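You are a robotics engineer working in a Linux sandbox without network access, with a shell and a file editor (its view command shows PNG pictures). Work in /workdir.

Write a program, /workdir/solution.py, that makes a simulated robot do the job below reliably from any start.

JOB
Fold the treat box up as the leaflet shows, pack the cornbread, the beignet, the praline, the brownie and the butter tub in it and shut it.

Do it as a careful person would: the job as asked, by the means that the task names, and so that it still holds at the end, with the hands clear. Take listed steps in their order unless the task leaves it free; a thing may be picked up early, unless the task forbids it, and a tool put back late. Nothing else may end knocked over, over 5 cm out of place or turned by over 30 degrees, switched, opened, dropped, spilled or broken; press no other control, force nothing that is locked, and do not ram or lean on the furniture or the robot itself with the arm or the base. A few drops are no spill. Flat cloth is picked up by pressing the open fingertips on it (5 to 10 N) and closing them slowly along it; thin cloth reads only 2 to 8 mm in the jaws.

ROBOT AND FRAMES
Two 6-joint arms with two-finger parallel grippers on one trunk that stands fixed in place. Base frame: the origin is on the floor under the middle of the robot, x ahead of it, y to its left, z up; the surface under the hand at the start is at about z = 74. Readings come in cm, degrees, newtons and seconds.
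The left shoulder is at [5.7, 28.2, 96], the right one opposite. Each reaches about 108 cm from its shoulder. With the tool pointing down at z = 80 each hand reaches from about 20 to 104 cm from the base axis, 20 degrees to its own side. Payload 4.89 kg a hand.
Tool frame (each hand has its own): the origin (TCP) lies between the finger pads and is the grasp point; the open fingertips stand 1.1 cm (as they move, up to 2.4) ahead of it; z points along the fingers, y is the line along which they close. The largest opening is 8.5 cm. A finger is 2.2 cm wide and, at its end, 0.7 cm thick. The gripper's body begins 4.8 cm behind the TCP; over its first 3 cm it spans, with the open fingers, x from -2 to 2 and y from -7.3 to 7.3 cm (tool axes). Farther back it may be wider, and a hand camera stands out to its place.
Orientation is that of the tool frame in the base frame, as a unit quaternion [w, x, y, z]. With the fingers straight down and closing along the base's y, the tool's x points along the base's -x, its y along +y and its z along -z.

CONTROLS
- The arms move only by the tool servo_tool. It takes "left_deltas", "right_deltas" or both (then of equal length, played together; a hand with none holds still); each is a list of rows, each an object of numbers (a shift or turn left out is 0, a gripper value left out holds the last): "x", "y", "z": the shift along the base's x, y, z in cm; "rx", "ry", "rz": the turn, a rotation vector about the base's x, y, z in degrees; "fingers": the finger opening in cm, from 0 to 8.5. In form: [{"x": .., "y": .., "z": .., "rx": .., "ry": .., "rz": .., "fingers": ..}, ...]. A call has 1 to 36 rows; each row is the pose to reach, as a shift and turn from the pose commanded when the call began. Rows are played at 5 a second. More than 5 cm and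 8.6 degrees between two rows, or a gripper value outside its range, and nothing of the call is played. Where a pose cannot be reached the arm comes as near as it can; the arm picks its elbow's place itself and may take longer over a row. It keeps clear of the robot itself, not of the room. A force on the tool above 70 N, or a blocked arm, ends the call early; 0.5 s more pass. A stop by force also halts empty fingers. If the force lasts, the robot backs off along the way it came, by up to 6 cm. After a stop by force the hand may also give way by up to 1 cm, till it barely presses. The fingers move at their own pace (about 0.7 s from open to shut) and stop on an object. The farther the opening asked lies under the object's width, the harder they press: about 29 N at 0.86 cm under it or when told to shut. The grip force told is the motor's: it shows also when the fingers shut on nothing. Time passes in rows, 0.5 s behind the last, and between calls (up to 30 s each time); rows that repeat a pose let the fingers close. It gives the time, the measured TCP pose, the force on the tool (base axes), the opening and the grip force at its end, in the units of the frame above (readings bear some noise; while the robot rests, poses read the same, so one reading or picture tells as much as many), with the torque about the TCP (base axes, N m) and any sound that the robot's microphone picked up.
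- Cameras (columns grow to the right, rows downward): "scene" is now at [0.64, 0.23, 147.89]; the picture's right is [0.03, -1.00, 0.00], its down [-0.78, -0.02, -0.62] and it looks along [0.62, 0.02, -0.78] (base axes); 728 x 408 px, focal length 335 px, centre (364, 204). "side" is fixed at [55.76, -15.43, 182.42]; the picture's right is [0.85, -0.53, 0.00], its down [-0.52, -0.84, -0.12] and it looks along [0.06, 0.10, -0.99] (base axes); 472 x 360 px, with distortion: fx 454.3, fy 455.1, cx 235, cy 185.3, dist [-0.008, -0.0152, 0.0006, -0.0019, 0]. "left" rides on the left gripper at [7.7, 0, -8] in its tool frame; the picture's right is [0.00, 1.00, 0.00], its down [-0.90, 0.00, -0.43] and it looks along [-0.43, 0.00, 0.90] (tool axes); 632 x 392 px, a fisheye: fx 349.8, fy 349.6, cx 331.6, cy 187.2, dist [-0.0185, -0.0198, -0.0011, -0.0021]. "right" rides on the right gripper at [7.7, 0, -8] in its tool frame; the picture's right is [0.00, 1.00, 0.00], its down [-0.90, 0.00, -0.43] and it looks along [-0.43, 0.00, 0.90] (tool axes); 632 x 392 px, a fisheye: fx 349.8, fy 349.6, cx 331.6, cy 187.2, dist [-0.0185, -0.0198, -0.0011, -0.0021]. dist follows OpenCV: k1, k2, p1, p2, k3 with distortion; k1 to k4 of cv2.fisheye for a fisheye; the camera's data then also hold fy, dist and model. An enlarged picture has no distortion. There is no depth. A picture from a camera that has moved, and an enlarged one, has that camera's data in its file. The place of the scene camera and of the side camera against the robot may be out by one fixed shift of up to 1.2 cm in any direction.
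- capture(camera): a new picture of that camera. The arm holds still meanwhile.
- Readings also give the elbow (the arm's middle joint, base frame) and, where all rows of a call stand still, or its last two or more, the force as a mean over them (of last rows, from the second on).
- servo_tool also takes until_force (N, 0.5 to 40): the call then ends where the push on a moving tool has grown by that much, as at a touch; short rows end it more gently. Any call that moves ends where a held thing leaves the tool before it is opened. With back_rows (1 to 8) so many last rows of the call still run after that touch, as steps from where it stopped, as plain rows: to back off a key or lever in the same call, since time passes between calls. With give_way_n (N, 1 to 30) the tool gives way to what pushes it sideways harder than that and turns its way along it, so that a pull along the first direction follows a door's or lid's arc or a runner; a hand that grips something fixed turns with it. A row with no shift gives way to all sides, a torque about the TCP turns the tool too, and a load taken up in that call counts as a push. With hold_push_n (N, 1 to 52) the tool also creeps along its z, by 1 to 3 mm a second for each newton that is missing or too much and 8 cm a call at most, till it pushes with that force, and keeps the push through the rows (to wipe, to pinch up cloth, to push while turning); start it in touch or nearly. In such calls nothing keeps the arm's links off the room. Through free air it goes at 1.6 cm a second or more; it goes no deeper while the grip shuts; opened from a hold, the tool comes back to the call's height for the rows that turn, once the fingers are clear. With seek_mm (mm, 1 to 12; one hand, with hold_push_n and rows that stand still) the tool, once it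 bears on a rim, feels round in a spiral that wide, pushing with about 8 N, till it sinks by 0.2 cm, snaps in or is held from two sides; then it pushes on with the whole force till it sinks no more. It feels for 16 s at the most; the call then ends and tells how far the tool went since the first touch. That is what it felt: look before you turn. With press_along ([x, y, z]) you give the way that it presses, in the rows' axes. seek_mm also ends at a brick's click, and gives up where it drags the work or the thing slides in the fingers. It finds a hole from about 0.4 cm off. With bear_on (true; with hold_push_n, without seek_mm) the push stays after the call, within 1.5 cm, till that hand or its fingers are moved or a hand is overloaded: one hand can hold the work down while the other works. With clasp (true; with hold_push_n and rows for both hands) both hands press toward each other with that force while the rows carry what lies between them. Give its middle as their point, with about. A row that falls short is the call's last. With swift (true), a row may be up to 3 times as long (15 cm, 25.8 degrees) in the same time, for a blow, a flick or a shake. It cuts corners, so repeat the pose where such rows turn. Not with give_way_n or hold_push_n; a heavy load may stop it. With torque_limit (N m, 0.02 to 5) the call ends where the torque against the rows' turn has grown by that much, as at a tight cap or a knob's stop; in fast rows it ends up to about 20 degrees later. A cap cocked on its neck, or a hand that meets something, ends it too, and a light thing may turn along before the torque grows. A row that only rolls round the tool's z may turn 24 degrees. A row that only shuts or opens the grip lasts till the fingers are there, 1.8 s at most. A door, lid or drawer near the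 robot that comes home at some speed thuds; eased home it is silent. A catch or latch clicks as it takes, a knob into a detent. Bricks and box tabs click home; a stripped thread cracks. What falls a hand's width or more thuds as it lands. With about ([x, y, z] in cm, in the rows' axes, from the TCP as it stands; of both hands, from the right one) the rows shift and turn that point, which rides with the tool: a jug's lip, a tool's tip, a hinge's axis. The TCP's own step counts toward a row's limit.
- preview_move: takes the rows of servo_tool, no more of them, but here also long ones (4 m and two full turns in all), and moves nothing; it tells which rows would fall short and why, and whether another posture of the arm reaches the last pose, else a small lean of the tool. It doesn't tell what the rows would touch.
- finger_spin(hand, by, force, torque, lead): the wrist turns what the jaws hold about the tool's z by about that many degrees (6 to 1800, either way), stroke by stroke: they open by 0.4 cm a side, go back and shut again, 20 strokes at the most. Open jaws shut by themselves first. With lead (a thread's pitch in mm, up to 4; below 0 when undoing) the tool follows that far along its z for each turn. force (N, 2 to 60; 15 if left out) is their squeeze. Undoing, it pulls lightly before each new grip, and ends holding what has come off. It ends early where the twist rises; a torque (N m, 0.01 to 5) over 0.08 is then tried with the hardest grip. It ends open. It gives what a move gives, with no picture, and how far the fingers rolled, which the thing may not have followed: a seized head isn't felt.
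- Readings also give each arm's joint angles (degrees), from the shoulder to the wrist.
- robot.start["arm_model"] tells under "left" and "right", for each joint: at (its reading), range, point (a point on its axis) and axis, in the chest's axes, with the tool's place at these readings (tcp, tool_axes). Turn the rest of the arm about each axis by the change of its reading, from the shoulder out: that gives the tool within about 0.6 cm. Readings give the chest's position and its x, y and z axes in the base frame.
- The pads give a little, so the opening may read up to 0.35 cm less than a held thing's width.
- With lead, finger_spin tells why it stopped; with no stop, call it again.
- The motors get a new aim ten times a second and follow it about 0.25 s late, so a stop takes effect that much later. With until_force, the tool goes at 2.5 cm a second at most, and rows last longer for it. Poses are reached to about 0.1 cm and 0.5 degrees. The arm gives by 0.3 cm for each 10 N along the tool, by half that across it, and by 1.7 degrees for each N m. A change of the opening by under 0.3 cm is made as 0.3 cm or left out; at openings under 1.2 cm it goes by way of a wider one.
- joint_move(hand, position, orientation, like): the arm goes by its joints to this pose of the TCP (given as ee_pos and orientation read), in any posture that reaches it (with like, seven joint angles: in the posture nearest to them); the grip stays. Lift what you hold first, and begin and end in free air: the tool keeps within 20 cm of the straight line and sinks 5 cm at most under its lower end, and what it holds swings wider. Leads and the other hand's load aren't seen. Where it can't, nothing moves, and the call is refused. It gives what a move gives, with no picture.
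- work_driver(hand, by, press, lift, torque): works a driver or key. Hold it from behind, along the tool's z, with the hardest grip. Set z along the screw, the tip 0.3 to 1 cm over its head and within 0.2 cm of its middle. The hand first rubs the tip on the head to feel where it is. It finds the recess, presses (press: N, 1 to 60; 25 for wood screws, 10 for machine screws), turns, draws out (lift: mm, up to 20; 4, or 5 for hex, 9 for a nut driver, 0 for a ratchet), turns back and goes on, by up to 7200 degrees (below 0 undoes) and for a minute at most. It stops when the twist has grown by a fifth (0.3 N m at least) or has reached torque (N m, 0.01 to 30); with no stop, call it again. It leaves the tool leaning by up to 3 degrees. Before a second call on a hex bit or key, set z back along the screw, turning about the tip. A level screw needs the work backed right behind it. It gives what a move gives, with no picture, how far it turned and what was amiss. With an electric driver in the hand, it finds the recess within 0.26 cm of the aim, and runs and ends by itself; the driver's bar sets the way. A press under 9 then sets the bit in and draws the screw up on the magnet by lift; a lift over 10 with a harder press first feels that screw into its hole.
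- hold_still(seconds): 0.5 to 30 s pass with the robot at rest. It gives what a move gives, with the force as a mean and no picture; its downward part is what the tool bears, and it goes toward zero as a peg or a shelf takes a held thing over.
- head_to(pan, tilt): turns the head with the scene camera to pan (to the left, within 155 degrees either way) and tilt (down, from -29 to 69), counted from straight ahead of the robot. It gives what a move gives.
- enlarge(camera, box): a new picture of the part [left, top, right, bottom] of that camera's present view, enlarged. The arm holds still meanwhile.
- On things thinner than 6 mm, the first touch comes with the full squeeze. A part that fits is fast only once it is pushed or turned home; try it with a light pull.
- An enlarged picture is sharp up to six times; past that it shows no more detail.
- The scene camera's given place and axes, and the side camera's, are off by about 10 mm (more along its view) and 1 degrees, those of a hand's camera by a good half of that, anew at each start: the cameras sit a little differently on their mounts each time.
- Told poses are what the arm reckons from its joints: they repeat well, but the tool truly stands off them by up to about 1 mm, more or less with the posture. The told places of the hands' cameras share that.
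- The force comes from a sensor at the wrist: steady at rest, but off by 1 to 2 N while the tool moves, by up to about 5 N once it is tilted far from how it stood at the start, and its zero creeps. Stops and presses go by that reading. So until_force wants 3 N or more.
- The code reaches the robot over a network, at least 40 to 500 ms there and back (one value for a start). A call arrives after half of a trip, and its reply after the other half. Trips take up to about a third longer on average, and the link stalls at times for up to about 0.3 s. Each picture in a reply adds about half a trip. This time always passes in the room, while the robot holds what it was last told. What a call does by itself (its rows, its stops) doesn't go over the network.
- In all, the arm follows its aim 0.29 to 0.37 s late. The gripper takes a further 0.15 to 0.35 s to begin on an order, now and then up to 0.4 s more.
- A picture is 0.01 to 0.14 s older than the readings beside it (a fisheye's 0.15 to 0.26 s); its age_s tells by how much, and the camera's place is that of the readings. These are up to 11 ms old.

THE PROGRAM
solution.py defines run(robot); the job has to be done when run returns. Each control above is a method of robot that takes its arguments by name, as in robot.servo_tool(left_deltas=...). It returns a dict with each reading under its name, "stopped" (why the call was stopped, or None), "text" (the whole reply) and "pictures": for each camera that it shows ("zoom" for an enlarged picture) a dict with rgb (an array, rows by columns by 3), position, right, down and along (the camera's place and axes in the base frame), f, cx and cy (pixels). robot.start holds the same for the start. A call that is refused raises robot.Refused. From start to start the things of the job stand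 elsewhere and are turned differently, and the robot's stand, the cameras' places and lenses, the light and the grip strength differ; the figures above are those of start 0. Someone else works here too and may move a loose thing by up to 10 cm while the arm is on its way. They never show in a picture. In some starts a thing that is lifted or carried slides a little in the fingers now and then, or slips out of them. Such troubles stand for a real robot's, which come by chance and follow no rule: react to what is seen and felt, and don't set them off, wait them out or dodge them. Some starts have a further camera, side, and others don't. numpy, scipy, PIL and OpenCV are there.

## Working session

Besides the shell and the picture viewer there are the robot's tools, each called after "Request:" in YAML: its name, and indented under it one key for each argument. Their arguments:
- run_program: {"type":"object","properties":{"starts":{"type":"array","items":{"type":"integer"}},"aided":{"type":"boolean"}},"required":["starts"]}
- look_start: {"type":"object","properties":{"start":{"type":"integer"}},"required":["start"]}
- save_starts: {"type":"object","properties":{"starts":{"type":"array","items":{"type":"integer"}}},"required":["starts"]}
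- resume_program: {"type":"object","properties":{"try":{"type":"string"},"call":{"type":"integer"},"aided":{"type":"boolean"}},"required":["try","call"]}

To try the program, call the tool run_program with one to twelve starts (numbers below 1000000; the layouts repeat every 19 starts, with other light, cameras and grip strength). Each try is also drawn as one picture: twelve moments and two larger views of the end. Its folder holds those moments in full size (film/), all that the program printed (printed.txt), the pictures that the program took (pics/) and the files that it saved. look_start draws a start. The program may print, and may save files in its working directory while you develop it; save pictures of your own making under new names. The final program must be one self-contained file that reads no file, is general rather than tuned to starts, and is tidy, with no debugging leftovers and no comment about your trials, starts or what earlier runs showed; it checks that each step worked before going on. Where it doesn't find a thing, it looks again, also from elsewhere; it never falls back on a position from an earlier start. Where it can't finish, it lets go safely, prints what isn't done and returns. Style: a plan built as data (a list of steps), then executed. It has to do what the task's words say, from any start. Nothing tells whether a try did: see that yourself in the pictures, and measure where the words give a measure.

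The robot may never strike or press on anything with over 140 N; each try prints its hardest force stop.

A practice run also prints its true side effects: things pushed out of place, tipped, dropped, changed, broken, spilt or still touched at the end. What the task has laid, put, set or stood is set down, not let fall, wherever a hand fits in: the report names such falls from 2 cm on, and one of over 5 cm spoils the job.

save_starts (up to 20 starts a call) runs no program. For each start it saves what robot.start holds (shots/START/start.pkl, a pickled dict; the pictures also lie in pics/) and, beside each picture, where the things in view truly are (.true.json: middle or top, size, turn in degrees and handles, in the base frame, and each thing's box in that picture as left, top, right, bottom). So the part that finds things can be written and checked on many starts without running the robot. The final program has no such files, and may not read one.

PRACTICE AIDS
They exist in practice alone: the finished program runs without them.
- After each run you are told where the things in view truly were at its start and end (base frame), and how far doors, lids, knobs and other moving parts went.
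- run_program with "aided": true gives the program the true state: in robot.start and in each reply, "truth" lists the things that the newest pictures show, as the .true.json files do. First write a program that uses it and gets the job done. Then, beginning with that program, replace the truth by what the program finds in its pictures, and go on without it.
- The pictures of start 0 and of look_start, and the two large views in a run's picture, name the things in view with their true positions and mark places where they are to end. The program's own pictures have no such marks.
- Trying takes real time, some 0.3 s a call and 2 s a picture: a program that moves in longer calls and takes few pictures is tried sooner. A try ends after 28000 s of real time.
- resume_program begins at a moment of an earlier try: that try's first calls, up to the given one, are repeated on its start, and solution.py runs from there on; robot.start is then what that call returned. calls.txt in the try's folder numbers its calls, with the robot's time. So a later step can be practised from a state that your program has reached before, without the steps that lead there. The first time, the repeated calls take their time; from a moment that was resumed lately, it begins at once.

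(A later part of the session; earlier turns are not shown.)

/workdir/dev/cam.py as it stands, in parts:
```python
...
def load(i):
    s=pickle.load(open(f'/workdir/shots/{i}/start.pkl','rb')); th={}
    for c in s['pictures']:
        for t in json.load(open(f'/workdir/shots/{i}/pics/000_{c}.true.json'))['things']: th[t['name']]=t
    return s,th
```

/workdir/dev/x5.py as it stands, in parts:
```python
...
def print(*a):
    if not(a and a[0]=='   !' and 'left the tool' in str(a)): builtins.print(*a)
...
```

Request:
run_program:
  starts: [57,59,67,64]
  aided: true

```text
start 57: the program ran to its end; ended at 1260 s after 539 calls; force stops 0; side effects: treat praline broken; picture: runs/075_start57/film.png
truly, at the start (base frame, cm): treat box middle [77.2, -12.7, 74.1], turned -167.0 degrees; cornbread middle [38.9, 13.5, 75.9], turned -42.0 degrees; treat box inside top [77.3, -12.8, 74.2], turned -167.0 degrees; beignet middle [50.0, 1.9, 76.0], turned -43.0 degrees; praline middle [47.6, 16.3, 75.7], turned -26.0 degrees; brownie middle [44.4, 7.7, 75.8], turned -52.0 degrees; butter tub middle [53.1, 10.5, 75.9], turned -46.0 degrees; box leaflet middle [58.8, 30.4, 87.3], turned -45.0 degrees; treat box right side middle [66.2, -15.3, 74.1], turned to -0.0 degrees (shut 90.0, open 0.0); treat box right front ear middle [63.9, -5.4, 74.1], turned to -0.0 degrees (shut 90.0, open 0.0); teal cutting board middle [47.3, 10.5, 74.4], turned -46.0 degrees; treat box right back ear middle [68.6, -25.1, 74.1], turned to 0.0 degrees (shut 90.0, open 0.0); treat box right lid wing middle [71.9, -34.9, 74.1], turned to 0.0 degrees (shut 90.0, open 0.0); treat box front wall middle [74.9, -2.8, 74.1], turned to -0.0 degrees (shut 90.0, open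 0.0); treat box back wall middle [79.6, -22.6, 74.1], turned to -0.0 degrees (shut 90.0, open 0.0); treat box wall top middle [74.2, 0.1, 74.1], turned to -0.0 degrees (shut 90.0, open 0.0)
truly, at the end (base frame, cm): treat box middle [69.0, -4.2, 74.1], turned -145.0 degrees; cornbread middle [74.4, -5.9, 75.3], turned -54.0 degrees; treat box inside top [69.1, -4.3, 74.2], turned -145.0 degrees; beignet middle [69.0, -9.9, 75.4], turned -144.0 degrees; praline middle [64.3, -5.5, 75.1], turned -54.0 degrees; brownie middle [72.1, -0.1, 75.2], turned -54.0 degrees; butter tub middle [68.1, -2.9, 75.3], turned -63.0 degrees; treat box wall top middle [64.9, 1.7, 79.5], turned to 87.6 degrees (shut 90.0, open 0.0); treat box lid middle [69.4, -4.7, 79.4], turned to 92.7 degrees (shut 90.0, open 0.0); treat box lid flap middle [65.2, 1.2, 77.1], turned to 87.2 degrees (shut 90.0, open 0.0); treat box inner wall middle [65.1, 1.5, 76.9], turned to 91.6 degrees (shut 90.0, open 0.0); treat box front wall middle [64.8, 1.9, 76.8], turned to 89.5 degrees (shut 90.0, open 0.0); treat box left front ear middle [69.5, 4.9, 76.7], turned to 89.6 degrees (shut 90.0, open 0.0); treat box left lid wing middle [75.7, 0.1, 77.4], turned to 99.2 degrees (shut 90.0, open 0.0); treat box left side middle [76.0, 0.7, 76.8], turned to 91.2 degrees (shut 90.0, open 0.0); treat box right front ear middle [60.3, -1.5, 76.7], turned to 89.6 degrees (shut 90.0, open 0.0)
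truly, parts that move: treat box right side turns from 90 (shut) to 0 (open) degrees: -0 at the start, -0 to 156.7 on the way, 91.1 at the end; treat box right front ear turns from 90 (shut) to 0 (open) degrees: -0 at the start, -56 to 154.3 on the way, 89.6 at the end; treat box right back ear turns from 90 (shut) to 0 (open) degrees: 0 at the start, -55.9 to 154.3 on the way, 89.6 at the end; treat box right lid wing turns from 90 (shut) to 0 (open) degrees: 0 at the start, -0.1 to 167.8 on the way, 98.6 at the end; treat box front wall turns from 90 (shut) to 0 (open) degrees: -0 at the start, -0.4 to 90.5 on the way, 89.5 at the end; treat box back wall turns from 90 (shut) to 0 (open) degrees: -0 at the start, -1.6 to 90.5 on the way, 87.8 at the end; treat box wall top turns from 90 (shut) to 0 (open) degrees: -0 at the start, -0.2 to 103.2 on the way, 87.6 at the end; treat box lid turns from 90 (shut) to 0 (open) degrees: -0 at the start, -0.1 to 92.7 on the way, 92.7 at the end
 [-0.04 -0.13]-0.3 m1.00/693 fs92/92 ffe-32/-32 fbe-32/-32
3 fold up the near side #81 t192
   saw [-0.07 -0.06]+0.3 m0.99/831 ns84/92 nfe-28/-28 nbe-21/-28
4 fold in the near back ear #109 t258
   saw [-0.01 -0.13]+0.3 m0.94/869 ns88/90 nbe88/92
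5 fold in the far back ear #127 t307
   saw [-0.03 -0.05]+0.1 m0.93/754 fs92/92 fbe88/90
6 fold in the near front ear #145 t355
   saw [-0.03 -0.09]+0.1 m0.93/813 ns90/92 nfe88/91
7 fold in the far front ear #164 t404
   saw [-0.06 -0.07]+0.1 m0.93/751 fs92/92 ffe96/90
8 fold up the front wall #182 t453
   saw [-0.04 -0.17]+0.1 m0.92/747 fw1/-0 wt-0/5 iw8/4
   saw [-0.05 -0.23]+0.3 m0.99/676 fw44/42 wt14/13 iw2/8
9 roll the inner wall over the ears #232 t552
   saw [-0.06 -0.16]+0.5 m0.94/857 fw90/90 wt90/80 iw90/99
10 press the tabs home #257 t607
   ! 261 ['heard: click, click']
   saw [-0.08 -0.17]+0.5 m0.99/627
11 slide the tray up to the cutting b #266 t628
   goal [ 12.5  -33.85] -40
   saw [ 0.02 -0.14]-0.3 m1.00/812
12 fold up the far wing #277 t671
   stance 0.7 right cam180 lean13@-180 hold [ -2. -17.] cam90 lean25@90
   saw [-0.02 -0.16]+0.3 m1.00/754 fw101/100
13 fold up the near wing #304 t730
   saw [ 0.   -0.14]-0.3 m1.00/760 nw97
14 fold up the flap #331 t787
   confirm m0.73/373 [ 0.   -0.14]-0.3
   saw [ 0.02 -0.1 ]-0.3 m1.00/753 flap62
15 lift the lid off the table #357 t844
   stance -0.0 right cam180 lean26@-90 hold [-0.  8.] cam90 lean25@90
   goal [ 17.   -31.47] -10
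   saw [-0.1  -0.19]+0.2 m1.00/599
   saw [-0.05 -0.16]+0.3 m1.00/635 bw2 lid13
16 fold up the back wall #383 t911
   saw [-0.16 -0.22]+0.3 m1.00/642 bw44 lid22
17 pack the cornbread #398 t954
   hover [ 0.07 -0.06]-0.1 left score1.1 turn0 lean0 open6.4
   grip 4.44 reads 4.51 2.3N
   put True [-0.    0.06  1.3 ]
18 pack the beignet #422 t1008
   hover [ 0.07 -0.14]+2.5 right score0.7 turn270 lean0 open6.1
   grip 4.40 reads 4.48 5.5N
   put True [-0.16 -0.2   1.4 ]
19 pack the praline #443 t1052
   hover [ 0.2  -0.25]-1.4 right score1.1 turn90 lean0 open6.1
   grip 3.75 reads 3.85 3.6N
   put True [0.1  0.06 1.1 ]
20 pack the brownie #476 t1118
   hover [0.15 0.  ]-0.3 left score1.0 turn0 lean0 open6.0
   grip 3.95 reads 3.92 1.4N
   put True [ 0.09 -0.05  1.2 ]
21 pack the butter tub #494 t1157
   hover [0.22 0.13]-7.1 right score1.0 turn15 lean0 open6.3
   grip 4.30 reads 4.40 3.6N
   put True [-0.07  0.12  1.3 ]
22 shut the lid #512 t1198
   saw [-0.08 -0.21]-0.0 m1.00/563 bw88 lid91/93 flap88/87 fw92/99 nw92
ALL DONE t1256

start 59: the program ran to its end; ended at 397 s after 149 calls; force stops 0; side effects: none; picture: runs/075_start59/film.png
truly, at the start (base frame, cm): treat box middle [31.5, -30.3, 74.1], turned -177.0 degrees; cornbread middle [26.6, 13.5, 75.9], turned -84.0 degrees; treat box inside top [31.5, -30.4, 74.2], turned -177.0 degrees; beignet middle [27.1, -2.5, 76.0], turned -85.0 degrees; praline middle [34.9, 9.7, 75.7], turned -68.0 degrees; brownie middle [26.8, 5.5, 75.8], turned -94.0 degrees; butter tub middle [35.2, 1.7, 75.9], turned -88.0 degrees; box leaflet middle [51.9, 10.5, 87.3], turned -90.0 degrees; teal cutting board middle [30.8, 5.6, 74.4], turned -88.0 degrees; treat box left back ear middle [43.4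, -39.7, 74.1], turned to 0.0 degrees (shut 90.0, open 0.0); treat box left side middle [42.8, -29.6, 74.1], turned to -0.0 degrees (shut 90.0, open 0.0); door lever middle [67.2, 56.2, 102.1], turned to -0.0 degrees (shut 0.0, open 40.0); treat box left front ear middle [42.1, -19.5, 74.1], turned to -0.0 degrees (shut 90.0, open 0.0); treat box left lid wing middle [43.1, -49.9, 74.1], turned to 0.0 degrees (shut 90.0, open 0.0)
truly, at the end (base frame, cm): treat box middle [40.4, -30.9, 74.1], turned 180.0 degrees; cornbread middle [26.6, 13.5, 75.9], turned -84.0 degrees; treat box inside top [40.4, -31.0, 74.2], turned 180.0 degrees; beignet middle [27.1, -2.5, 76.0], turned -85.0 degrees; praline middle [34.9, 9.7, 75.7], turned -68.0 degrees; brownie middle [26.8, 5.5, 75.8], turned -94.0 degrees; butter tub middle [35.2, 1.7, 75.9], turned -88.0 degrees; treat box left side middle [48.8, -30.9, 76.8], turned to 92.5 degrees (shut 90.0, open 0.0); treat box left front ear middle [50.6, -21.3, 76.8], turned to -35.3 degrees (shut 90.0, open 0.0); treat box right back ear middle [30.5, -40.6, 76.8], turned to -26.1 degrees (shut 90.0, open 0.0); treat box front wall middle [40.4, -20.7, 74.1], turned to -0.0 degrees (shut 90.0, open 0.0); treat box back wall middle [40.3, -41.0, 74.1], turned to -0.0 degrees (shut 90.0, open 0.0); treat box right side middle [31.8, -30.8, 76.8], turned to 90.7 degrees (shut 90.0, open 0.0); treat box left back ear middle [50.5, -40.5, 76.8], turned to -35.3 degrees (shut 90.0, open 0.0); treat box lid middle [40.3, -50.8, 74.1], turned to 0.0 degrees (shut 90.0, open 0.0); treat box right front ear middle [30.5, -21.0, 76.8], turned to -26.2 degrees (shut 90.0, open 0.0)
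truly, parts that move: treat box left back ear turns from 90 (shut) to 0 (open) degrees: 0 at the start, -66.5 to 0 on the way, -35.3 at the end; treat box left side turns from 90 (shut) to 0 (open) degrees: -0 at the start, -0 to 159.6 on the way, 92.5 at the end; door lever turns from 0 (shut) to 40 (open) degrees: -0 at the start, -0 to -0 on the way, -0 at the end; treat box left front ear turns from 90 (shut) to 0 (open) degrees: -0 at the start, -66.6 to 0.1 on the way, -35.3 at the end; treat box left lid wing turns from 90 (shut) to 0 (open) degrees: 0 at the start, 0 to 0.2 on the way, 0.2 at the end; treat box lid turns from 90 (shut) to 0 (open) degrees: 0 at the start, -0.1 to 0.1 on the way, 0 at the end; treat box lid flap turns from 90 (shut) to 0 (open) degrees: 0 at the start, 0 to 0.2 on the way, 0.2 at the end; treat box back wall turns from 90 (shut) to 0 (open) degrees: -0 at the start, -0.1 to 0.1 on the way, -0 at the end
0 find the table, the cutting board  #0 t0
   survey [-0.1  -0.13]+0.4 m0.98 box [ 12.26 -40.83] 4 board [ 0.28 -0.14]-0.4
1 slide the blank to where both hand #25 t40
   goal [ 18.5  -42.19] 10
   saw [-0.03 -0.17]+0.0 m0.93/621
2 fold up the far side #39 t99
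   stance 0.8 right cam-180 lean13@-180 hold [-2.  4.] cam90 lean25@90
   saw [ 0.04 -0.14]-0.5 m0.99/686 fs94/93 ffe-35/-35 fbe-36/-35
3 fold up the near side #63 t142
   stance 0.2 left cam-0 lean13@0 hold [ 2. -4.] cam-0 lean25@-0
   goal [ 18.5  -41.27] 0
   saw [-0.05 -0.12]+0.4 m0.99/754
   stance 1.0 left cam-0 lean13@0 hold [ 2. -4.] cam180 lean25@-0
   saw [-0.1  -0.12]-0.4 m0.99/794 ns90/91 nfe-25/-26 nbe-26/-26
4 fold in the near back ear #105 t226
   stance -2.5 left cam80 lean6@0 hold [  4. -16.] cam150 lean25@-30
   goal [ 21.5  -41.27] 0
   saw [-0.11 -0.12]-0.3 m0.98/790
   stance -1.0 left cam80 lean6@0 hold [  4. -16.] cam150 lean25@-30
  no room for both hands
   saw [-0.07 -0.12]-0.4 m0.98/876 ns89/91 nbe-25/-26
   stance -1.0 left cam80 lean6@-0 hold [  4. -16.] cam150 lean25@-30
   goal [ 21.5  -41.27] 0
   saw [-0.09 -0.12]-0.3 m0.96/812
   stance -1.0 left cam80 lean6@0 hold [  4. -16.] cam150 lean25@-30
  no room for both hands
   saw [-0.12 -0.11]-0.2 m0.99/845 ns92/91 nbe-28/-26
   stance -1.0 left cam80 lean6@-0 hold [  4. -16.] cam150 lean25@-30
   goal [ 21.5  -41.27] 0
   saw [-0.13 -0.11]-0.2 m0.99/788
   stance -1.0 left cam80 lean6@-0 hold [  4. -16.] cam150 lean25@-30
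  no room for both hands
   saw [-0.08 -0.11]-0.4 m0.99/858 ns89/91 nbe-25/-26
   stance -1.0 left cam80 lean6@-0 hold [  4. -16.] cam150 lean25@-30
   goal [ 21.5  -41.27] 0
   saw [-0.13 -0.1 ]-0.2 m0.99/835
   stance -1.0 left cam80 lean6@-0 hold [  4. -16.] cam150 lean25@-30
  no room for both hands
   saw [-0.09 -0.11]-0.4 m0.98/840 ns90/91 nbe-26/-26
GAVE UP

start 67: the program ran to its end; ended at 1337 s after 568 calls; force stops 0; side effects: none; picture: runs/075_start67/film.png
truly, at the start (base frame, cm): treat box middle [38.0, -29.3, 74.1], turned 158.0 degrees; cornbread middle [27.0, 15.6, 75.9], turned -88.0 degrees; treat box inside top [37.9, -29.4, 74.2], turned 158.0 degrees; beignet middle [26.3, -0.3, 76.0], turned -89.0 degrees; praline middle [35.0, 11.3, 75.7], turned -72.0 degrees; brownie middle [26.6, 7.6, 75.8], turned -98.0 degrees; butter tub middle [34.7, 3.3, 75.9], turned -92.0 degrees; box leaflet middle [51.9, 15.5, 87.3], turned -90.0 degrees; treat box left front ear middle [52.3, -24.1, 74.1], turned to -0.0 degrees (shut 90.0, open 0.0); treat box left side middle [48.4, -33.5, 74.1], turned to -0.0 degrees (shut 90.0, open 0.0); treat box front wall middle [41.8, -19.8, 74.1], turned to -0.0 degrees (shut 90.0, open 0.0); treat box wall top middle [42.9, -17.1, 74.1], turned to -0.0 degrees (shut 90.0, open 0.0); treat box inner wall middle [44.0, -14.5, 74.1], turned to -0.0 degrees (shut 90.0, open 0.0); treat box left back ear middle [44.6, -42.9, 74.1], turned to 0.0 degrees (shut 90.0, open 0.0); teal cutting board middle [30.6, 7.5, 74.4], turned -92.0 degrees; treat box back wall middle [34.1, -38.7, 74.1], turned to -0.0 degrees (shut 90.0, open 0.0)
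truly, at the end (base frame, cm): treat box middle [31.7, -20.1, 74.1], turned -149.0 degrees; cornbread middle [36.7, -22.2, 75.3], turned -151.0 degrees; treat box inside top [31.8, -20.2, 74.2], turned -149.0 degrees; beignet middle [31.0, -25.5, 75.4], turned -150.0 degrees; praline middle [26.9, -20.9, 75.1], turned -60.0 degrees; brownie middle [35.1, -16.1, 75.2], turned -149.0 degrees; butter tub middle [31.1, -18.5, 75.3], turned -106.0 degrees; treat box back wall middle [35.6, -26.6, 76.8], turned to 87.8 degrees (shut 90.0, open 0.0); treat box right back ear middle [30.6, -29.2, 76.7], turned to 89.5 degrees (shut 90.0, open 0.0); treat box wall top middle [28.0, -13.8, 79.5], turned to 88.6 degrees (shut 90.0, open 0.0); treat box lid middle [32.0, -20.5, 79.5], turned to 92.5 degrees (shut 90.0, open 0.0); treat box left back ear middle [40.3, -23.4, 76.7], turned to 89.6 degrees (shut 90.0, open 0.0); treat box lid flap middle [28.4, -14.4, 77.1], turned to 87.4 degrees (shut 90.0, open 0.0); treat box inner wall middle [28.2, -14.1, 76.9], turned to 90.6 degrees (shut 90.0, open 0.0); treat box front wall middle [27.9, -13.6, 76.8], turned to 89.5 degrees (shut 90.0, open 0.0); treat box right lid wing middle [25.0, -24.3, 77.4], turned to 98.3 degrees (shut 90.0, open 0.0)
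truly, parts that move: treat box left front ear turns from 90 (shut) to 0 (open) degrees: -0 at the start, -71.5 to 149 on the way, 89.6 at the end; treat box left side turns from 90 (shut) to 0 (open) degrees: -0 at the start, -0 to 160.9 on the way, 90.9 at the end; treat box front wall turns from 90 (shut) to 0 (open) degrees: -0 at the start, -0.1 to 90.5 on the way, 89.5 at the end; treat box wall top turns from 90 (shut) to 0 (open) degrees: -0 at the start, -0.2 to 103 on the way, 88.6 at the end; treat box inner wall turns from 90 (shut) to 0 (open) degrees: -0 at the start, -0 to 106.1 on the way, 90.6 at the end; treat box left back ear turns from 90 (shut) to 0 (open) degrees: 0 at the start, -71.3 to 150.7 on the way, 89.6 at the end; treat box back wall turns from 90 (shut) to 0 (open) degrees: -0 at the start, -0.9 to 90.5 on the way, 87.8 at the end; treat box lid turns from 90 (shut) to 0 (open) degrees: 0 at the start, -0.1 to 92.5 on the way, 92.5 at the end
 back ear #134 t310
   stance -1.6 left cam80 lean6@0 hold [  4. -16.] cam-150 lean38@30
   goal [ 21.5  -42.82] 0
   saw [-0.14 -0.08]+0.1 m1.00/819
   stance 0.8 right cam80 lean6@0 hold [-0.  3.] cam90 lean25@90
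   saw [-0.15 -0.09]+0.1 m1.00/837 ns91/90 nbe88/90
5 fold in the far back ear #166 t415
   saw [-0.18 -0.13]+0.2 m1.00/924 fs91/92 fbe88/89
6 fold in the near front ear #185 t463
   saw [-0.15 -0.04]+0.2 m1.00/815 ns92/91 nfe88/90
7 fold in the far front ear #203 t512
   stance -0.6 left cam80 lean0@-180 hold [ -0. -11.] cam-120 lean12@-120
   goal [ 17.   -42.82] 0
   saw [-0.15 -0.05]-0.4 m1.00/832
   saw [-0.18 -0.06]+0.3 m1.00/761 fs92/92 ffe88/88
8 fold up the front wall #235 t593
   saw [-0.17 -0.18]-0.5 m1.00/771 fw1/0 wt-0/5 iw11
   saw [-0.18 -0.16]-0.3 m1.00/727 fw44/42 wt7/13 iw12/9
9 roll the inner wall over the ears #282 t691
   saw [-0.23 -0.12]-0.1 m1.00/653 fw88/90 wt90/81 iw90/98
10 press the tabs home #307 t746
   ! 311 ['heard: click, click']
   saw [-0.19 -0.12]-0.2 m1.00/585
11 slide the tray up to the cutting b #316 t762
   goal [ 12.5  -35.07] 30
   saw [-0.15 -0.03]+0.1 m0.98/731
12 fold up the far wing #327 t809
   stance 0.7 left cam-180 lean13@-180 hold [ -2. -23.] cam-120 lean25@-120
   saw [-0.22 -0.05]+0.5 m0.99/738 fw102/100
13 fold up the near wing #355 t868
   saw [-0.14  0.01]-0.0 m0.98/771 nw99/99
14 fold up the flap #384 t935
   saw [-0.13  0.01]-0.1 m0.99/760 flap60
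15 lift the lid off the table #409 t988
   saw [-0.19 -0.02]-0.0 m0.98/703 bw4/4 lid13/12
16 fold up the back wall #424 t1021
   saw [-0.09  0.03]+0.0 m0.96/849 bw41 lid25
17 pack the cornbread #440 t1060
   hover [-0.17 -0.06]-0.5 right score0.9 turn0 lean0 open6.4
   grip 4.44 reads 4.51 2.5N
   put True [-0.08 -0.1   1.3 ]
18 pack the beignet #465 t1115
   hover [-0.05  0.05]+2.8 right score1.0 turn0 lean0 open6.5
   grip 4.50 reads 4.59 2.8N
   put True [-0.26  0.01  1.4 ]
19 pack the praline #484 t1160
   hover [-0.13 -0.09]+3.9 right score1.1 turn180 lean0 open6.1
   grip 4.08 reads 4.11 5.1N
   put True [0.06 0.07 1.1 ]
20 pack the brownie #502 t1200
   hover [ 0.07 -0.1 ]-0.3 right score1.1 turn270 lean0 open6.0
   grip 3.95 reads 3.89 1.4N
   put True [ 0.2  -0.01  1.2 ]
21 pack the butter tub #520 t1241
   hover [ 0.08 -0.29]+2.0 left score1.0 turn45 lean0 open6.3
   grip 4.25 reads 4.44 6.2N
   put True [0.2  0.04 1.3 ]
22 shut the lid #541 t1283
   saw [-0.08  0.06]-0.2 m0.93/753 bw87/88 lid92/92 flap88/87 fw92 nw92/98
ALL DONE t1334

start 64: the program ran to its end; ended at 1184 s after 518 calls; force stops 0; side effects: none; picture: runs/075_start64/film.png
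truly, at the start (base frame, cm): treat box middle [46.2, -25.0, 74.1], turned 163.0 degrees; cornbread middle [31.4, 21.5, 75.9], turned -84.0 degrees; treat box inside top [46.1, -25.1, 74.2], turned 163.0 degrees; beignet middle [32.0, 5.5, 76.0], turned -85.0 degrees; praline middle [39.8, 17.8, 75.7], turned -68.0 degrees; brownie middle [31.7, 13.5, 75.8], turned -94.0 degrees; butter tub middle [40.1, 9.8, 75.9], turned -88.0 degrees; box leaflet middle [56.9, 15.5, 87.3], turned -90.0 degrees; treat box left front ear middle [60.0, -18.7, 74.1], turned to -0.0 degrees (shut 90.0, open 0.0); treat box left side middle [56.9, -28.4, 74.1], turned to -0.0 degrees (shut 90.0, open 0.0); teal cutting board middle [35.7, 13.6, 74.4], turned -88.0 degrees; treat box front wall middle [49.2, -15.3, 74.1], turned to -0.0 degrees (shut 90.0, open 0.0); treat box wall top middle [50.1, -12.5, 74.1], turned to -0.0 degrees (shut 90.0, open 0.0); treat box left back ear middle [53.9, -38.1, 74.1], turned to 0.0 degrees (shut 90.0, open 0.0); treat box inner wall middle [51.0, -9.8, 74.1], turned to -0.0 degrees (shut 90.0, open 0.0); door lever middle [72.2, 61.1, 102.1], turned to -0.0 degrees (shut 0.0, open 40.0)
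truly, at the end (base frame, cm): treat box middle [36.8, -17.1, 74.1], turned -160.0 degrees; cornbread middle [41.1, -20.3, 75.3], turned -163.0 degrees; treat box inside top [36.8, -17.3, 74.2], turned -160.0 degrees; beignet middle [35.1, -22.4, 75.4], turned -70.0 degrees; praline middle [31.8, -16.9, 75.1], turned -69.0 degrees; brownie middle [40.9, -13.8, 75.2], turned -159.0 degrees; butter tub middle [36.5, -15.6, 75.3], turned -114.0 degrees; treat box wall top middle [34.3, -10.3, 79.5], turned to 87.8 degrees (shut 90.0, open 0.0); treat box lid middle [37.0, -17.7, 79.5], turned to 92.4 degrees (shut 90.0, open 0.0); treat box lid flap middle [34.5, -10.9, 77.2], turned to 87.5 degrees (shut 90.0, open 0.0); treat box inner wall middle [34.4, -10.6, 76.9], turned to 91.4 degrees (shut 90.0, open 0.0); treat box front wall middle [34.2, -10.1, 76.8], turned to 89.5 degrees (shut 90.0, open 0.0); treat box left front ear middle [39.6, -8.4, 76.8], turned to 89.6 degrees (shut 90.0, open 0.0); treat box right back ear middle [33.9, -25.9, 76.8], turned to 89.5 degrees (shut 90.0, open 0.0); treat box right front ear middle [29.0, -12.3, 76.8], turned to 89.6 degrees (shut 90.0, open 0.0); treat box left lid wing middle [44.3, -14.6, 77.4], turned to 99.5 degrees (shut 90.0, open 0.0)
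truly, parts that move: treat box left front ear turns from 90 (shut) to 0 (open) degrees: -0 at the start, -63.1 to 155.1 on the way, 89.6 at the end; treat box left side turns from 90 (shut) to 0 (open) degrees: -0 at the start, -0 to 158.7 on the way, 90.3 at the end; treat box front wall turns from 90 (shut) to 0 (open) degrees: -0 at the start, -0.1 to 90.5 on the way, 89.5 at the end; treat box wall top turns from 90 (shut) to 0 (open) degrees: -0 at the start, -0 to 102.5 on the way, 87.8 at the end; treat box left back ear turns from 90 (shut) to 0 (open) degrees: 0 at the start, -63.1 to 152.7 on the way, 89.5 at the end; treat box inner wall turns from 90 (shut) to 0 (open) degrees: -0 at the start, -0 to 105.5 on the way, 91.4 at the end; door lever turns from 0 (shut) to 40 (open) degrees: -0 at the start, -0 to -0 on the way, -0 at the end; treat box left lid wing turns from 90 (shut) to 0 (open) degrees: 0 at the start, 0 to 169.4 on the way, 99.5 at the end
  0.12]+0.0 m1.00/868
   off goal [1.5  0.56]-9.0
   saw [-0.13  0.14]+0.3 m0.99/917
2 fold up the far side #53 t119
   saw [-0.08  0.06]-0.3 m0.99/876 fs93/93 ffe-33/-33 fbe-33/-33
3 fold up the near side #78 t170
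   saw [-0.15  0.04]-0.1 m0.99/963 ns91/91 nfe-26/-26 nbe-27/-26
4 fold in the near back ear #106 t230
   confirm m0.68/650 [-0.15  0.04]-0.1
   saw [-0.21  0.11]-0.2 m1.00/908 ns92/92 nbe88/91
5 fold in the far back ear #125 t279
   saw [-0.17  0.13]-0.3 m1.00/871 fs91/92 fbe88/90
6 fold in the near front ear #143 t326
   saw [-0.13  0.1 ]-0.3 m0.99/799 ns90/90 nfe88/90
7 fold in the far front ear #161 t374
   saw [-0.25  0.08]+0.2 m0.99/793 fs90/90 ffe88/91
8 fold up the front wall #179 t420
   saw [-0.14  0.09]+0.2 m0.99/794 fw3/0 wt-0/5 iw4
   saw [-0.21  0.06]+0.3 m0.98/898 fw44/42 wt7/12 iw12/8
9 roll the inner wall over the ears #228 t519
   saw [-0.17  0.04]+0.4 m0.99/712 fw89/90 wt90/81 iw90/98
10 press the tabs home #253 t577
   ! 257 ['heard: click, click']
   saw [-0.13  0.05]+0.3 m0.96/665
11 slide the tray up to the cutting b #262 t593
   goal [ 12.5  -32.65] 20
   saw [-0.17  0.05]-0.2 m0.99/896
12 fold up the far wing #273 t638
   stance 0.9 left cam-180 lean13@-180 hold [ -2. -23.] cam-120 lean25@-120
   saw [-0.15  0.1 ]+0.1 m0.99/883 fw102/100
13 fold up the near wing #297 t689
   saw [-0.16  0.08]+0.4 m1.00/704 nw102/99
14 fold up the flap #323 t752
   saw [-0.15  0.07]-0.5 m1.00/714 flap64
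15 lift the lid off the table #347 t804
   saw [-0.09  0.12]-0.5 m1.00/690 bw4 lid16/14
16 fold up the back wall #362 t838
   saw [-0.17  0.11]+0.4 m0.98/666 bw42 lid25/23
17 pack the cornbread #377 t877
   hover [ 0.09 -0.11]-0.0 right score1.0 turn0 lean0 open6.4
   grip 4.44 reads 4.51 2.2N
   put True [ 0.08 -0.16  1.3 ]
18 pack the beignet #401 t929
   hover [-0.08  0.12]+7.7 left score0.9 turn270 lean0 open6.5
   grip 4.30 reads 4.40 2.5N
   put True [-0.3  -0.31  1.4 ]
19 pack the praline #425 t981
   hover [-0.25 -0.21]+3.4 right score1.2 turn180 lean0 open6.1
   grip 4.00 reads 4.11 5.6N
   put True [0.06 0.17 1.1 ]
20 pack the brownie #446 t1027
   hover [ 0.17 -0.32]-0.3 right score1.2 turn270 lean0 open6.0
   grip 3.85 reads 3.76 2.4N
   put True [0.27 0.18 1.2 ]
21 pack the butter tub #470 t1080
   hover [-0.02 -0.32]-1.3 left score1.1 turn45 lean0 open6.3
   grip 4.25 reads 4.40 5.0N
   put True [0.18 0.07 1.3 ]
22 shut the lid #491 t1123
   saw [-0.17  0.11]+0.0 m1.00/661 bw88 lid91/92 flap80/88 fw92/100 nw92
ALL DONE t1181
```

```bash
cd /workdir; python3 - <<'EOF'
import json,glob
for s in (0,1,2,19,20):
    f=glob.glob(f'/workdir/shots/{s}/**/*scene.true.json',recursive=True)[0]
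    d=json.load(open(f))
    print(s,[(t['name'][:4],t['size']) for t in (d if isinstance(d,list) else d['things']) if t['name'] in('praline','beignet','brownie','cornbread','butter tub')])
EOF
grep -h -A3 "pack the praline" runs/0[56]*/printed.txt runs/07*/printed.txt | grep -E "hover|grip" | paste - - | cut -c1-130; sed -n 443,476p runs/075_start57/calls.txt | tr '\n' ';'
```

```text
0 [('corn', [4.6, 4.6, 2.3]), ('beig', [4.7, 4.5, 2.4]), ('pral', [4.3, 4.1, 1.8]), ('brow', [4.2, 4.2, 2.1]), ('butt', [4.5, 4.5, 2.3])]
1 [('corn', [4.6, 4.6, 2.3]), ('beig', [4.7, 4.5, 2.4]), ('pral', [4.3, 4.1, 1.8]), ('brow', [4.2, 4.2, 2.1]), ('butt', [4.5, 4.5, 2.3])]
2 [('corn', [4.6, 4.6, 2.3]), ('beig', [4.7, 4.5, 2.4]), ('pral', [4.3, 4.1, 1.8]), ('brow', [4.2, 4.2, 2.1]), ('butt', [4.5, 4.5, 2.3])]
19 [('corn', [4.6, 4.6, 2.3]), ('beig', [4.7, 4.5, 2.4]), ('pral', [4.3, 4.1, 1.8]), ('brow', [4.2, 4.2, 2.1]), ('butt', [4.5, 4.5, 2.3])]
20 [('corn', [4.6, 4.6, 2.3]), ('beig', [4.7, 4.5, 2.4]), ('pral', [4.3, 4.1, 1.8]), ('brow', [4.2, 4.2, 2.1]), ('butt', [4.5, 4.5, 2.3])]
   hover [-0.15 -0.27]-4.7 right score1.0 turn0 lean0 open6.1	   grip 4.05 reads 4.20 2.6N
   hover [-0.02  0.17]+3.9 left score1.2 turn270 lean0 open6.1	   grip 4.05 reads 4.14 3.7N
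   hover [-0.27 -0.09]-9.8 left score1.2 turn0 lean0 open6.1	   grip 4.05 reads 4.37 6.9N
   hover [-0.03 -0.05]-5.0 left score1.2 turn0 lean0 open6.1	   grip 4.05 reads 4.17 3.3N
   hover [-0.12 -0.15]-5.6 left score1.2 turn0 lean0 open6.1	   grip 4.05 reads 4.20 3.8N
   hover [-0.09  0.1 ]-6.9 left score1.2 turn0 lean0 open6.1	   grip 4.05 reads 4.20 4.8N
   hover [0.08 0.42]+4.1 right score1.2 turn0 lean0 open6.1	   grip 4.05 reads 4.20 5.4N
   hover [-0.19 -0.03]-6.4 right score1.2 turn0 lean0 open6.1	   grip 4.05 reads 4.32 5.9N
   hover [0.06 0.41]+4.3 right score1.2 turn90 lean0 open6.1	   grip 4.25 reads 4.31 1.0N
   hover [-0.03 -0.08]-1.5 left score1.2 turn0 lean0 open6.1	   hover [-0.16 -0.3 ]-1.8 right score1.0 turn0 lean0 open6.1
   grip 4.00 reads 4.16 3.1N	   hover [-0.14 -0.04]+4.3 right score1.1 turn270 lean0 open6.1
   grip 4.00 reads 4.12 3.7N	   hover [0.07 0.03]+2.3 right score1.1 turn180 lean0 open6.1
   grip 3.83 reads 3.95 3.3N	   hover [-0.2  0.1]+3.1 right score1.2 turn180 lean0 open6.1
   grip 3.83 reads 3.91 5.5N	   hover [-0.19  0.11]+4.5 right score1.0 turn180 lean0 open6.1
   grip 4.08 reads 4.12 4.7N	   hover [ 0.2  -0.25]-1.4 right score1.1 turn90 lean0 open6.1
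   grip 3.75 reads 3.85 3.6N	   hover [-0.25 -0.21]+3.4 right score1.2 turn180 lean0 open6.1
   grip 4.00 reads 4.11 5.6N	   hover [-0.13 -0.09]+3.9 right score1.1 turn180 lean0 open6.1
   grip 4.08 reads 4.11 5.1N	
443 1052.9 s capture;444 1057.7 s servo_tool;445 1059.8 s servo_tool;446 1060.2 s capture;447 1061.8 s servo_tool;448 1064.8 s servo_tool;449 1066.5 s servo_tool;450 1068.6 s servo_tool;451 1069.8 s servo_tool;452 1071.2 s hold_still;453 1073.3 s servo_tool;454 1075.7 s servo_tool;455 1077.0 s hold_still;456 1078.8 s servo_tool;457 1081.2 s servo_tool;458 1082.4 s servo_tool;459 1083.7 s hold_still;460 1085.5 s servo_tool;461 1087.8 s servo_tool;462 1089.0 s servo_tool;463 1090.3 s hold_still;464 1092.5 s servo_tool;465 1094.7 s servo_tool;466 1096.1 s hold_still;467 1098.2 s servo_tool;468 1099.8 s servo_tool;469 1102.6 s servo_tool;470 1104.4 s servo_tool;471 1107.6 s servo_tool;472 1109.6 s servo_tool;473 1111.6 s servo_tool;474 1116.8 s servo_tool;475 1118.2 s hold_still;476 1118.5 s capture;
```

```bash
cd /workdir; wc -l src/*.py; cat src/a_model.py
```

```text
  208 src/a_model.py
  217 src/b_arms.py
  283 src/c_vision.py
  239 src/d_job.py
  579 src/e_steps.py
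  150 src/f_pack.py
   47 src/g_plan.py
 1723 total
"""Folds the flat treat box as its leaflet shows, packs the five foods in it and shuts it.

Lengths are in cm and angles in degrees. The box frame has its origin on the table under the middle
of the box's base, y toward the front wall and x across, toward the side that is farther from the robot.
"""
import re
from collections import namedtuple
from copy import copy
from itertools import chain, product

import cv2
import numpy as np
from scipy.optimize import least_squares, linear_sum_assignment
from scipy.spatial import KDTree
from scipy.spatial.distance import cdist
from scipy.spatial.transform import Rotation

HANDS = ("left", "right")
OTHER = {"left": "right", "right": "left"}
X, Y, Z = np.eye(3)
DOWN = np.diag([-1.0, 1.0, -1.0])
Pose = namedtuple("Pose", "p R w")


class Trouble(Exception):
    """A step did not work out."""


class NoWay(Trouble):
    """The arms cannot get there."""


# ---------------------------------------------------------------- geometry

def vec(*values):
    return np.array(values, float)


def unit(v):
    return np.asarray(v, float) / np.linalg.norm(v)


def sin(degrees):
    return np.sin(np.radians(degrees))


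def cos(degrees):
    return np.cos(np.radians(degrees))


def wrap(degrees, period=360):
    return (degrees + period / 2) % period - period / 2


def heading(v):
    return np.degrees(np.arctan2(v[1], v[0]))


def turned(rotvec):
    return cv2.Rodrigues(np.radians(np.asarray(rotvec, float)))[0]


def rotvec_of(R):
    return np.degrees(Rotation.from_matrix(R).as_rotvec())


def tool(camera, toward=0.0, lean=0.0):
    """Fingers down with the hand camera at one heading, then the wrist leant toward another."""
    return turned(lean * vec(-sin(toward), cos(toward), 0)) @ turned((camera + 180) * Z) @ DOWN


def tip_length(w):
    """How far the fingertips stand ahead of the TCP at opening w."""
    return np.sqrt(5.715 ** 2 - (w / 2 - 0.6) ** 2) - 3.26


class Frame:
    """A place and a heading on the table."""

    def __init__(self, origin, yaw):
        self.origin, self.yaw, self.R = vec(*origin), float(yaw), turned(yaw * Z)

    def out(self, points):
        return np.asarray(points, float) @ self.R.T + self.origin

    def into(self, points):
        return (np.asarray(points, float) - self.origin) @ self.R

    def tip(self, point, R, w=0.0, part=(0, 0, 0)):
        """The TCP pose that puts the fingertips, or a part of them in tool axes, at a point of this frame."""
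        R = self.R @ R
        return Pose(self.out(point) - R @ (vec(*part) + tip_length(w) * Z), R, w)


def moved(frame, change):
    """A frame shifted along its own x and y and turned."""
    return Frame(frame.out((change[0], change[1], 0)), frame.yaw + change[2])


def raised(pose, height):
    return Pose(pose.p + height * Z, pose.R, pose.w)


# ---------------------------------------------------------------- the box

CARD = 0.19
WALL = 5.42
Panel = namedtuple("Panel", "parent hinge out outline")


def both_halves(half):
    return half + [(-x, y) for x, y in reversed(half)]


def box_panels():
    """The panels of the flat blank, each with a point of its crease and the way it lies from there."""
    panels = {
        "base": Panel(None, (0, 0), (1, 0), both_halves([(8.6, -7.46), (8.6, 7.46)])),
        "front wall": Panel("base", (0, 7.46), (0, 1), both_halves([(8.65, 7.46), (8.65, 12.87)])),
        "wall top": Panel("front wall", (0, 12.87), (0, 1), both_halves([(8.4, 12.87), (8.4, 13.35)])),
        "inner wall": Panel("wall top", (0, 13.35), (0, 1), both_halves([(8.37, 13.35), (8.08, 18.57)])),
        "back wall": Panel("base", (0, -7.46), (0, -1), both_halves([(8.6, -12.87), (8.6, -7.46)])),
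        "lid": Panel("back wall", (0, -12.87), (0, -1), both_halves([(8.28, -27.07), (8.28, -12.87)])),
        "flap": Panel("lid", (0, -27.07), (0, -1), both_halves([(6.65, -31.67), (7.78, -27.07)])),
    }
    side = [(8.6, -7.23), (14.03, -7.23), (14.03, 7.23), (8.6, 7.23)]
    ear = [(8.85, 7.23), (13.87, 7.23), (13.87, 11.26), (12.88, 13.2), (8.85, 13.2)]
    wing = [(8.28, -13.3), (9.25, -13.46), (10.23, -14.1), (11.15, -15.14), (12.07, -16.55), (13.08, -18.4),
            (13.08, -24.65), (8.28, -26.5)]
    tab = [(3.1, 18.57), (6.39, 18.57), (6.39, 18.77), (3.1, 18.77)]
    for name, sx in (("far", 1), ("near", -1)):
        panels[f"{name} tab"] = Panel("inner wall", (0, 18.57), (0, 1), [(x * sx, y) for x, y in tab])
        panels[f"{name} side"] = Panel("base", (8.6 * sx, 0), (sx, 0), [(x * sx, y) for x, y in side])
        panels[f"{name} wing"] = Panel("lid", (8.28 * sx, -21.5), (sx, 0), [(x * sx, y) for x, y in wing])
        for end, sy in (("front", 1), ("back", -1)):
            panels[f"{name} {end} ear"] = Panel(f"{name} side", (8.6 * sx, 7.23 * sy), (0, sy),
                                                [(x * sx, y * sy) for x, y in ear])
    return panels


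PANELS = box_panels()


def folded(name, points, angles):
    """Where points of a flat panel are in the box frame, with the creases at these angles."""
    points = np.asarray(points, float)
    while name != "base":
        panel = PANELS[name]
        hinge = vec(*panel.hinge, CARD / 2)
        points = (points - hinge) @ turned(np.cross(vec(*panel.out, 0), Z) * angles.get(name, 0)).T + hinge
        name = panel.parent
    return points


def card_faces(angles):
    """Both faces of every panel, as convex polygons in the box frame."""
    faces = []
    for name, panel in PANELS.items():
        faces += np.split(folded(name, [(*corner, z) for z in (0, CARD) for corner in panel.outline], angles), 2)
    return faces


def along_outline(outline, spacing):
    corners = np.array(outline, float)
    return np.vstack([np.linspace(a, b, int(np.linalg.norm(b - a) / spacing) + 1, endpoint=False)
                      for a, b in zip(corners, np.roll(corners, -1, 0))])


def card_points(angles):
    """Points on the card that stands up from the table, for keeping clear of it."""
    points = [vec(0, 0, -50)[None]]
    for name, panel in PANELS.items():
        rim = along_outline(panel.outline, 0.7)
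        flat = np.vstack([rim, (rim[::4] + rim.mean(0)) / 2])
        spots = folded(name, np.c_[flat, np.full(len(flat), CARD / 2)], angles)
        points.append(spots[spots[:, 2] > 0.8])
    return np.vstack(points)


# ---------------------------------------------------------------- the foods and the room

# The widths are those at the bottom, the middle and the top. The look is warmth, greenness, lightness and mottle.
# The grip is the widest and the narrowest opening to try, and the squeeze in newtons that holds without denting.
# The slot is x and y in the box and the heading along which the fingers close there.
Food = namedtuple("Food", "width height squareness widths look grip slot")
FOODS = {
    "cornbread": Food(4.6, 2.3, 30, (4.6, 4.6, 4.6), (1.61, 0.30, 0.47, 0.07), (4.47, 4.35, 1.5), (3.2, -4.2, 0)),
    "beignet": Food(4.7, 2.4, 3.6, (3.9, 4.8, 3.7), (0.75, 0.08, 1.0, 0.06), (4.5, 4.1, 2.0), (-3.2, -4.2, 0)),
    "praline": Food(4.3, 1.8, 2.9, (3.5, 4.4, 3.0), (1.35, 0.12, 0.38, 0.15), (4.08, 3.75, 3.0), (-4.75, 1.85, 90)),
    "brownie": Food(4.2, 2.1, 30, (4.15, 4.2, 4.15), (1.06, -0.04, -0.15, 0.1), (3.95, 3.75, 1.5), (4.75, 1.85, 90)),
    "butter tub": Food(4.5, 2.3, 2, (3.85, 4.2, 4.6), (0.63, 0.06, 1.0, 0.18), (4.3, 4.1, 2.5), (0, 1.85, 90)),
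}


def food_faces(food):
    """Level slices through a food."""
    ring = np.c_[cos(np.arange(0, 360, 15)), sin(np.arange(0, 360, 15))]
    ring /= 2 * np.linalg.norm(ring, food.squareness, axis=1, keepdims=True)
    return [np.c_[ring * np.interp(f, (0, 0.5, 1), food.widths), np.full(len(ring), f * food.height)]
            for f in np.linspace(0, 1, 7)]


# The table's frame has x inward from its front edge and y = 0 at the middle of the leaflet that leans behind it.
TABLE_HEIGHT = 74
TABLE_TOP = [vec((0, -104, 0), (0, 21.3, 0), (22.4, 21.3, 0), (22.4, -104, 0)),
             vec((22.4, -104, 0), (22.4, -21.2, 0), (45, -21.2, 0), (45, -104, 0))]
BOARD_HEIGHT = 0.8
BOARD = [vec(*((x, y, BOARD_HEIGHT) for x, y in both_halves([(8.5, -12), (8.5, 12)])))]
```

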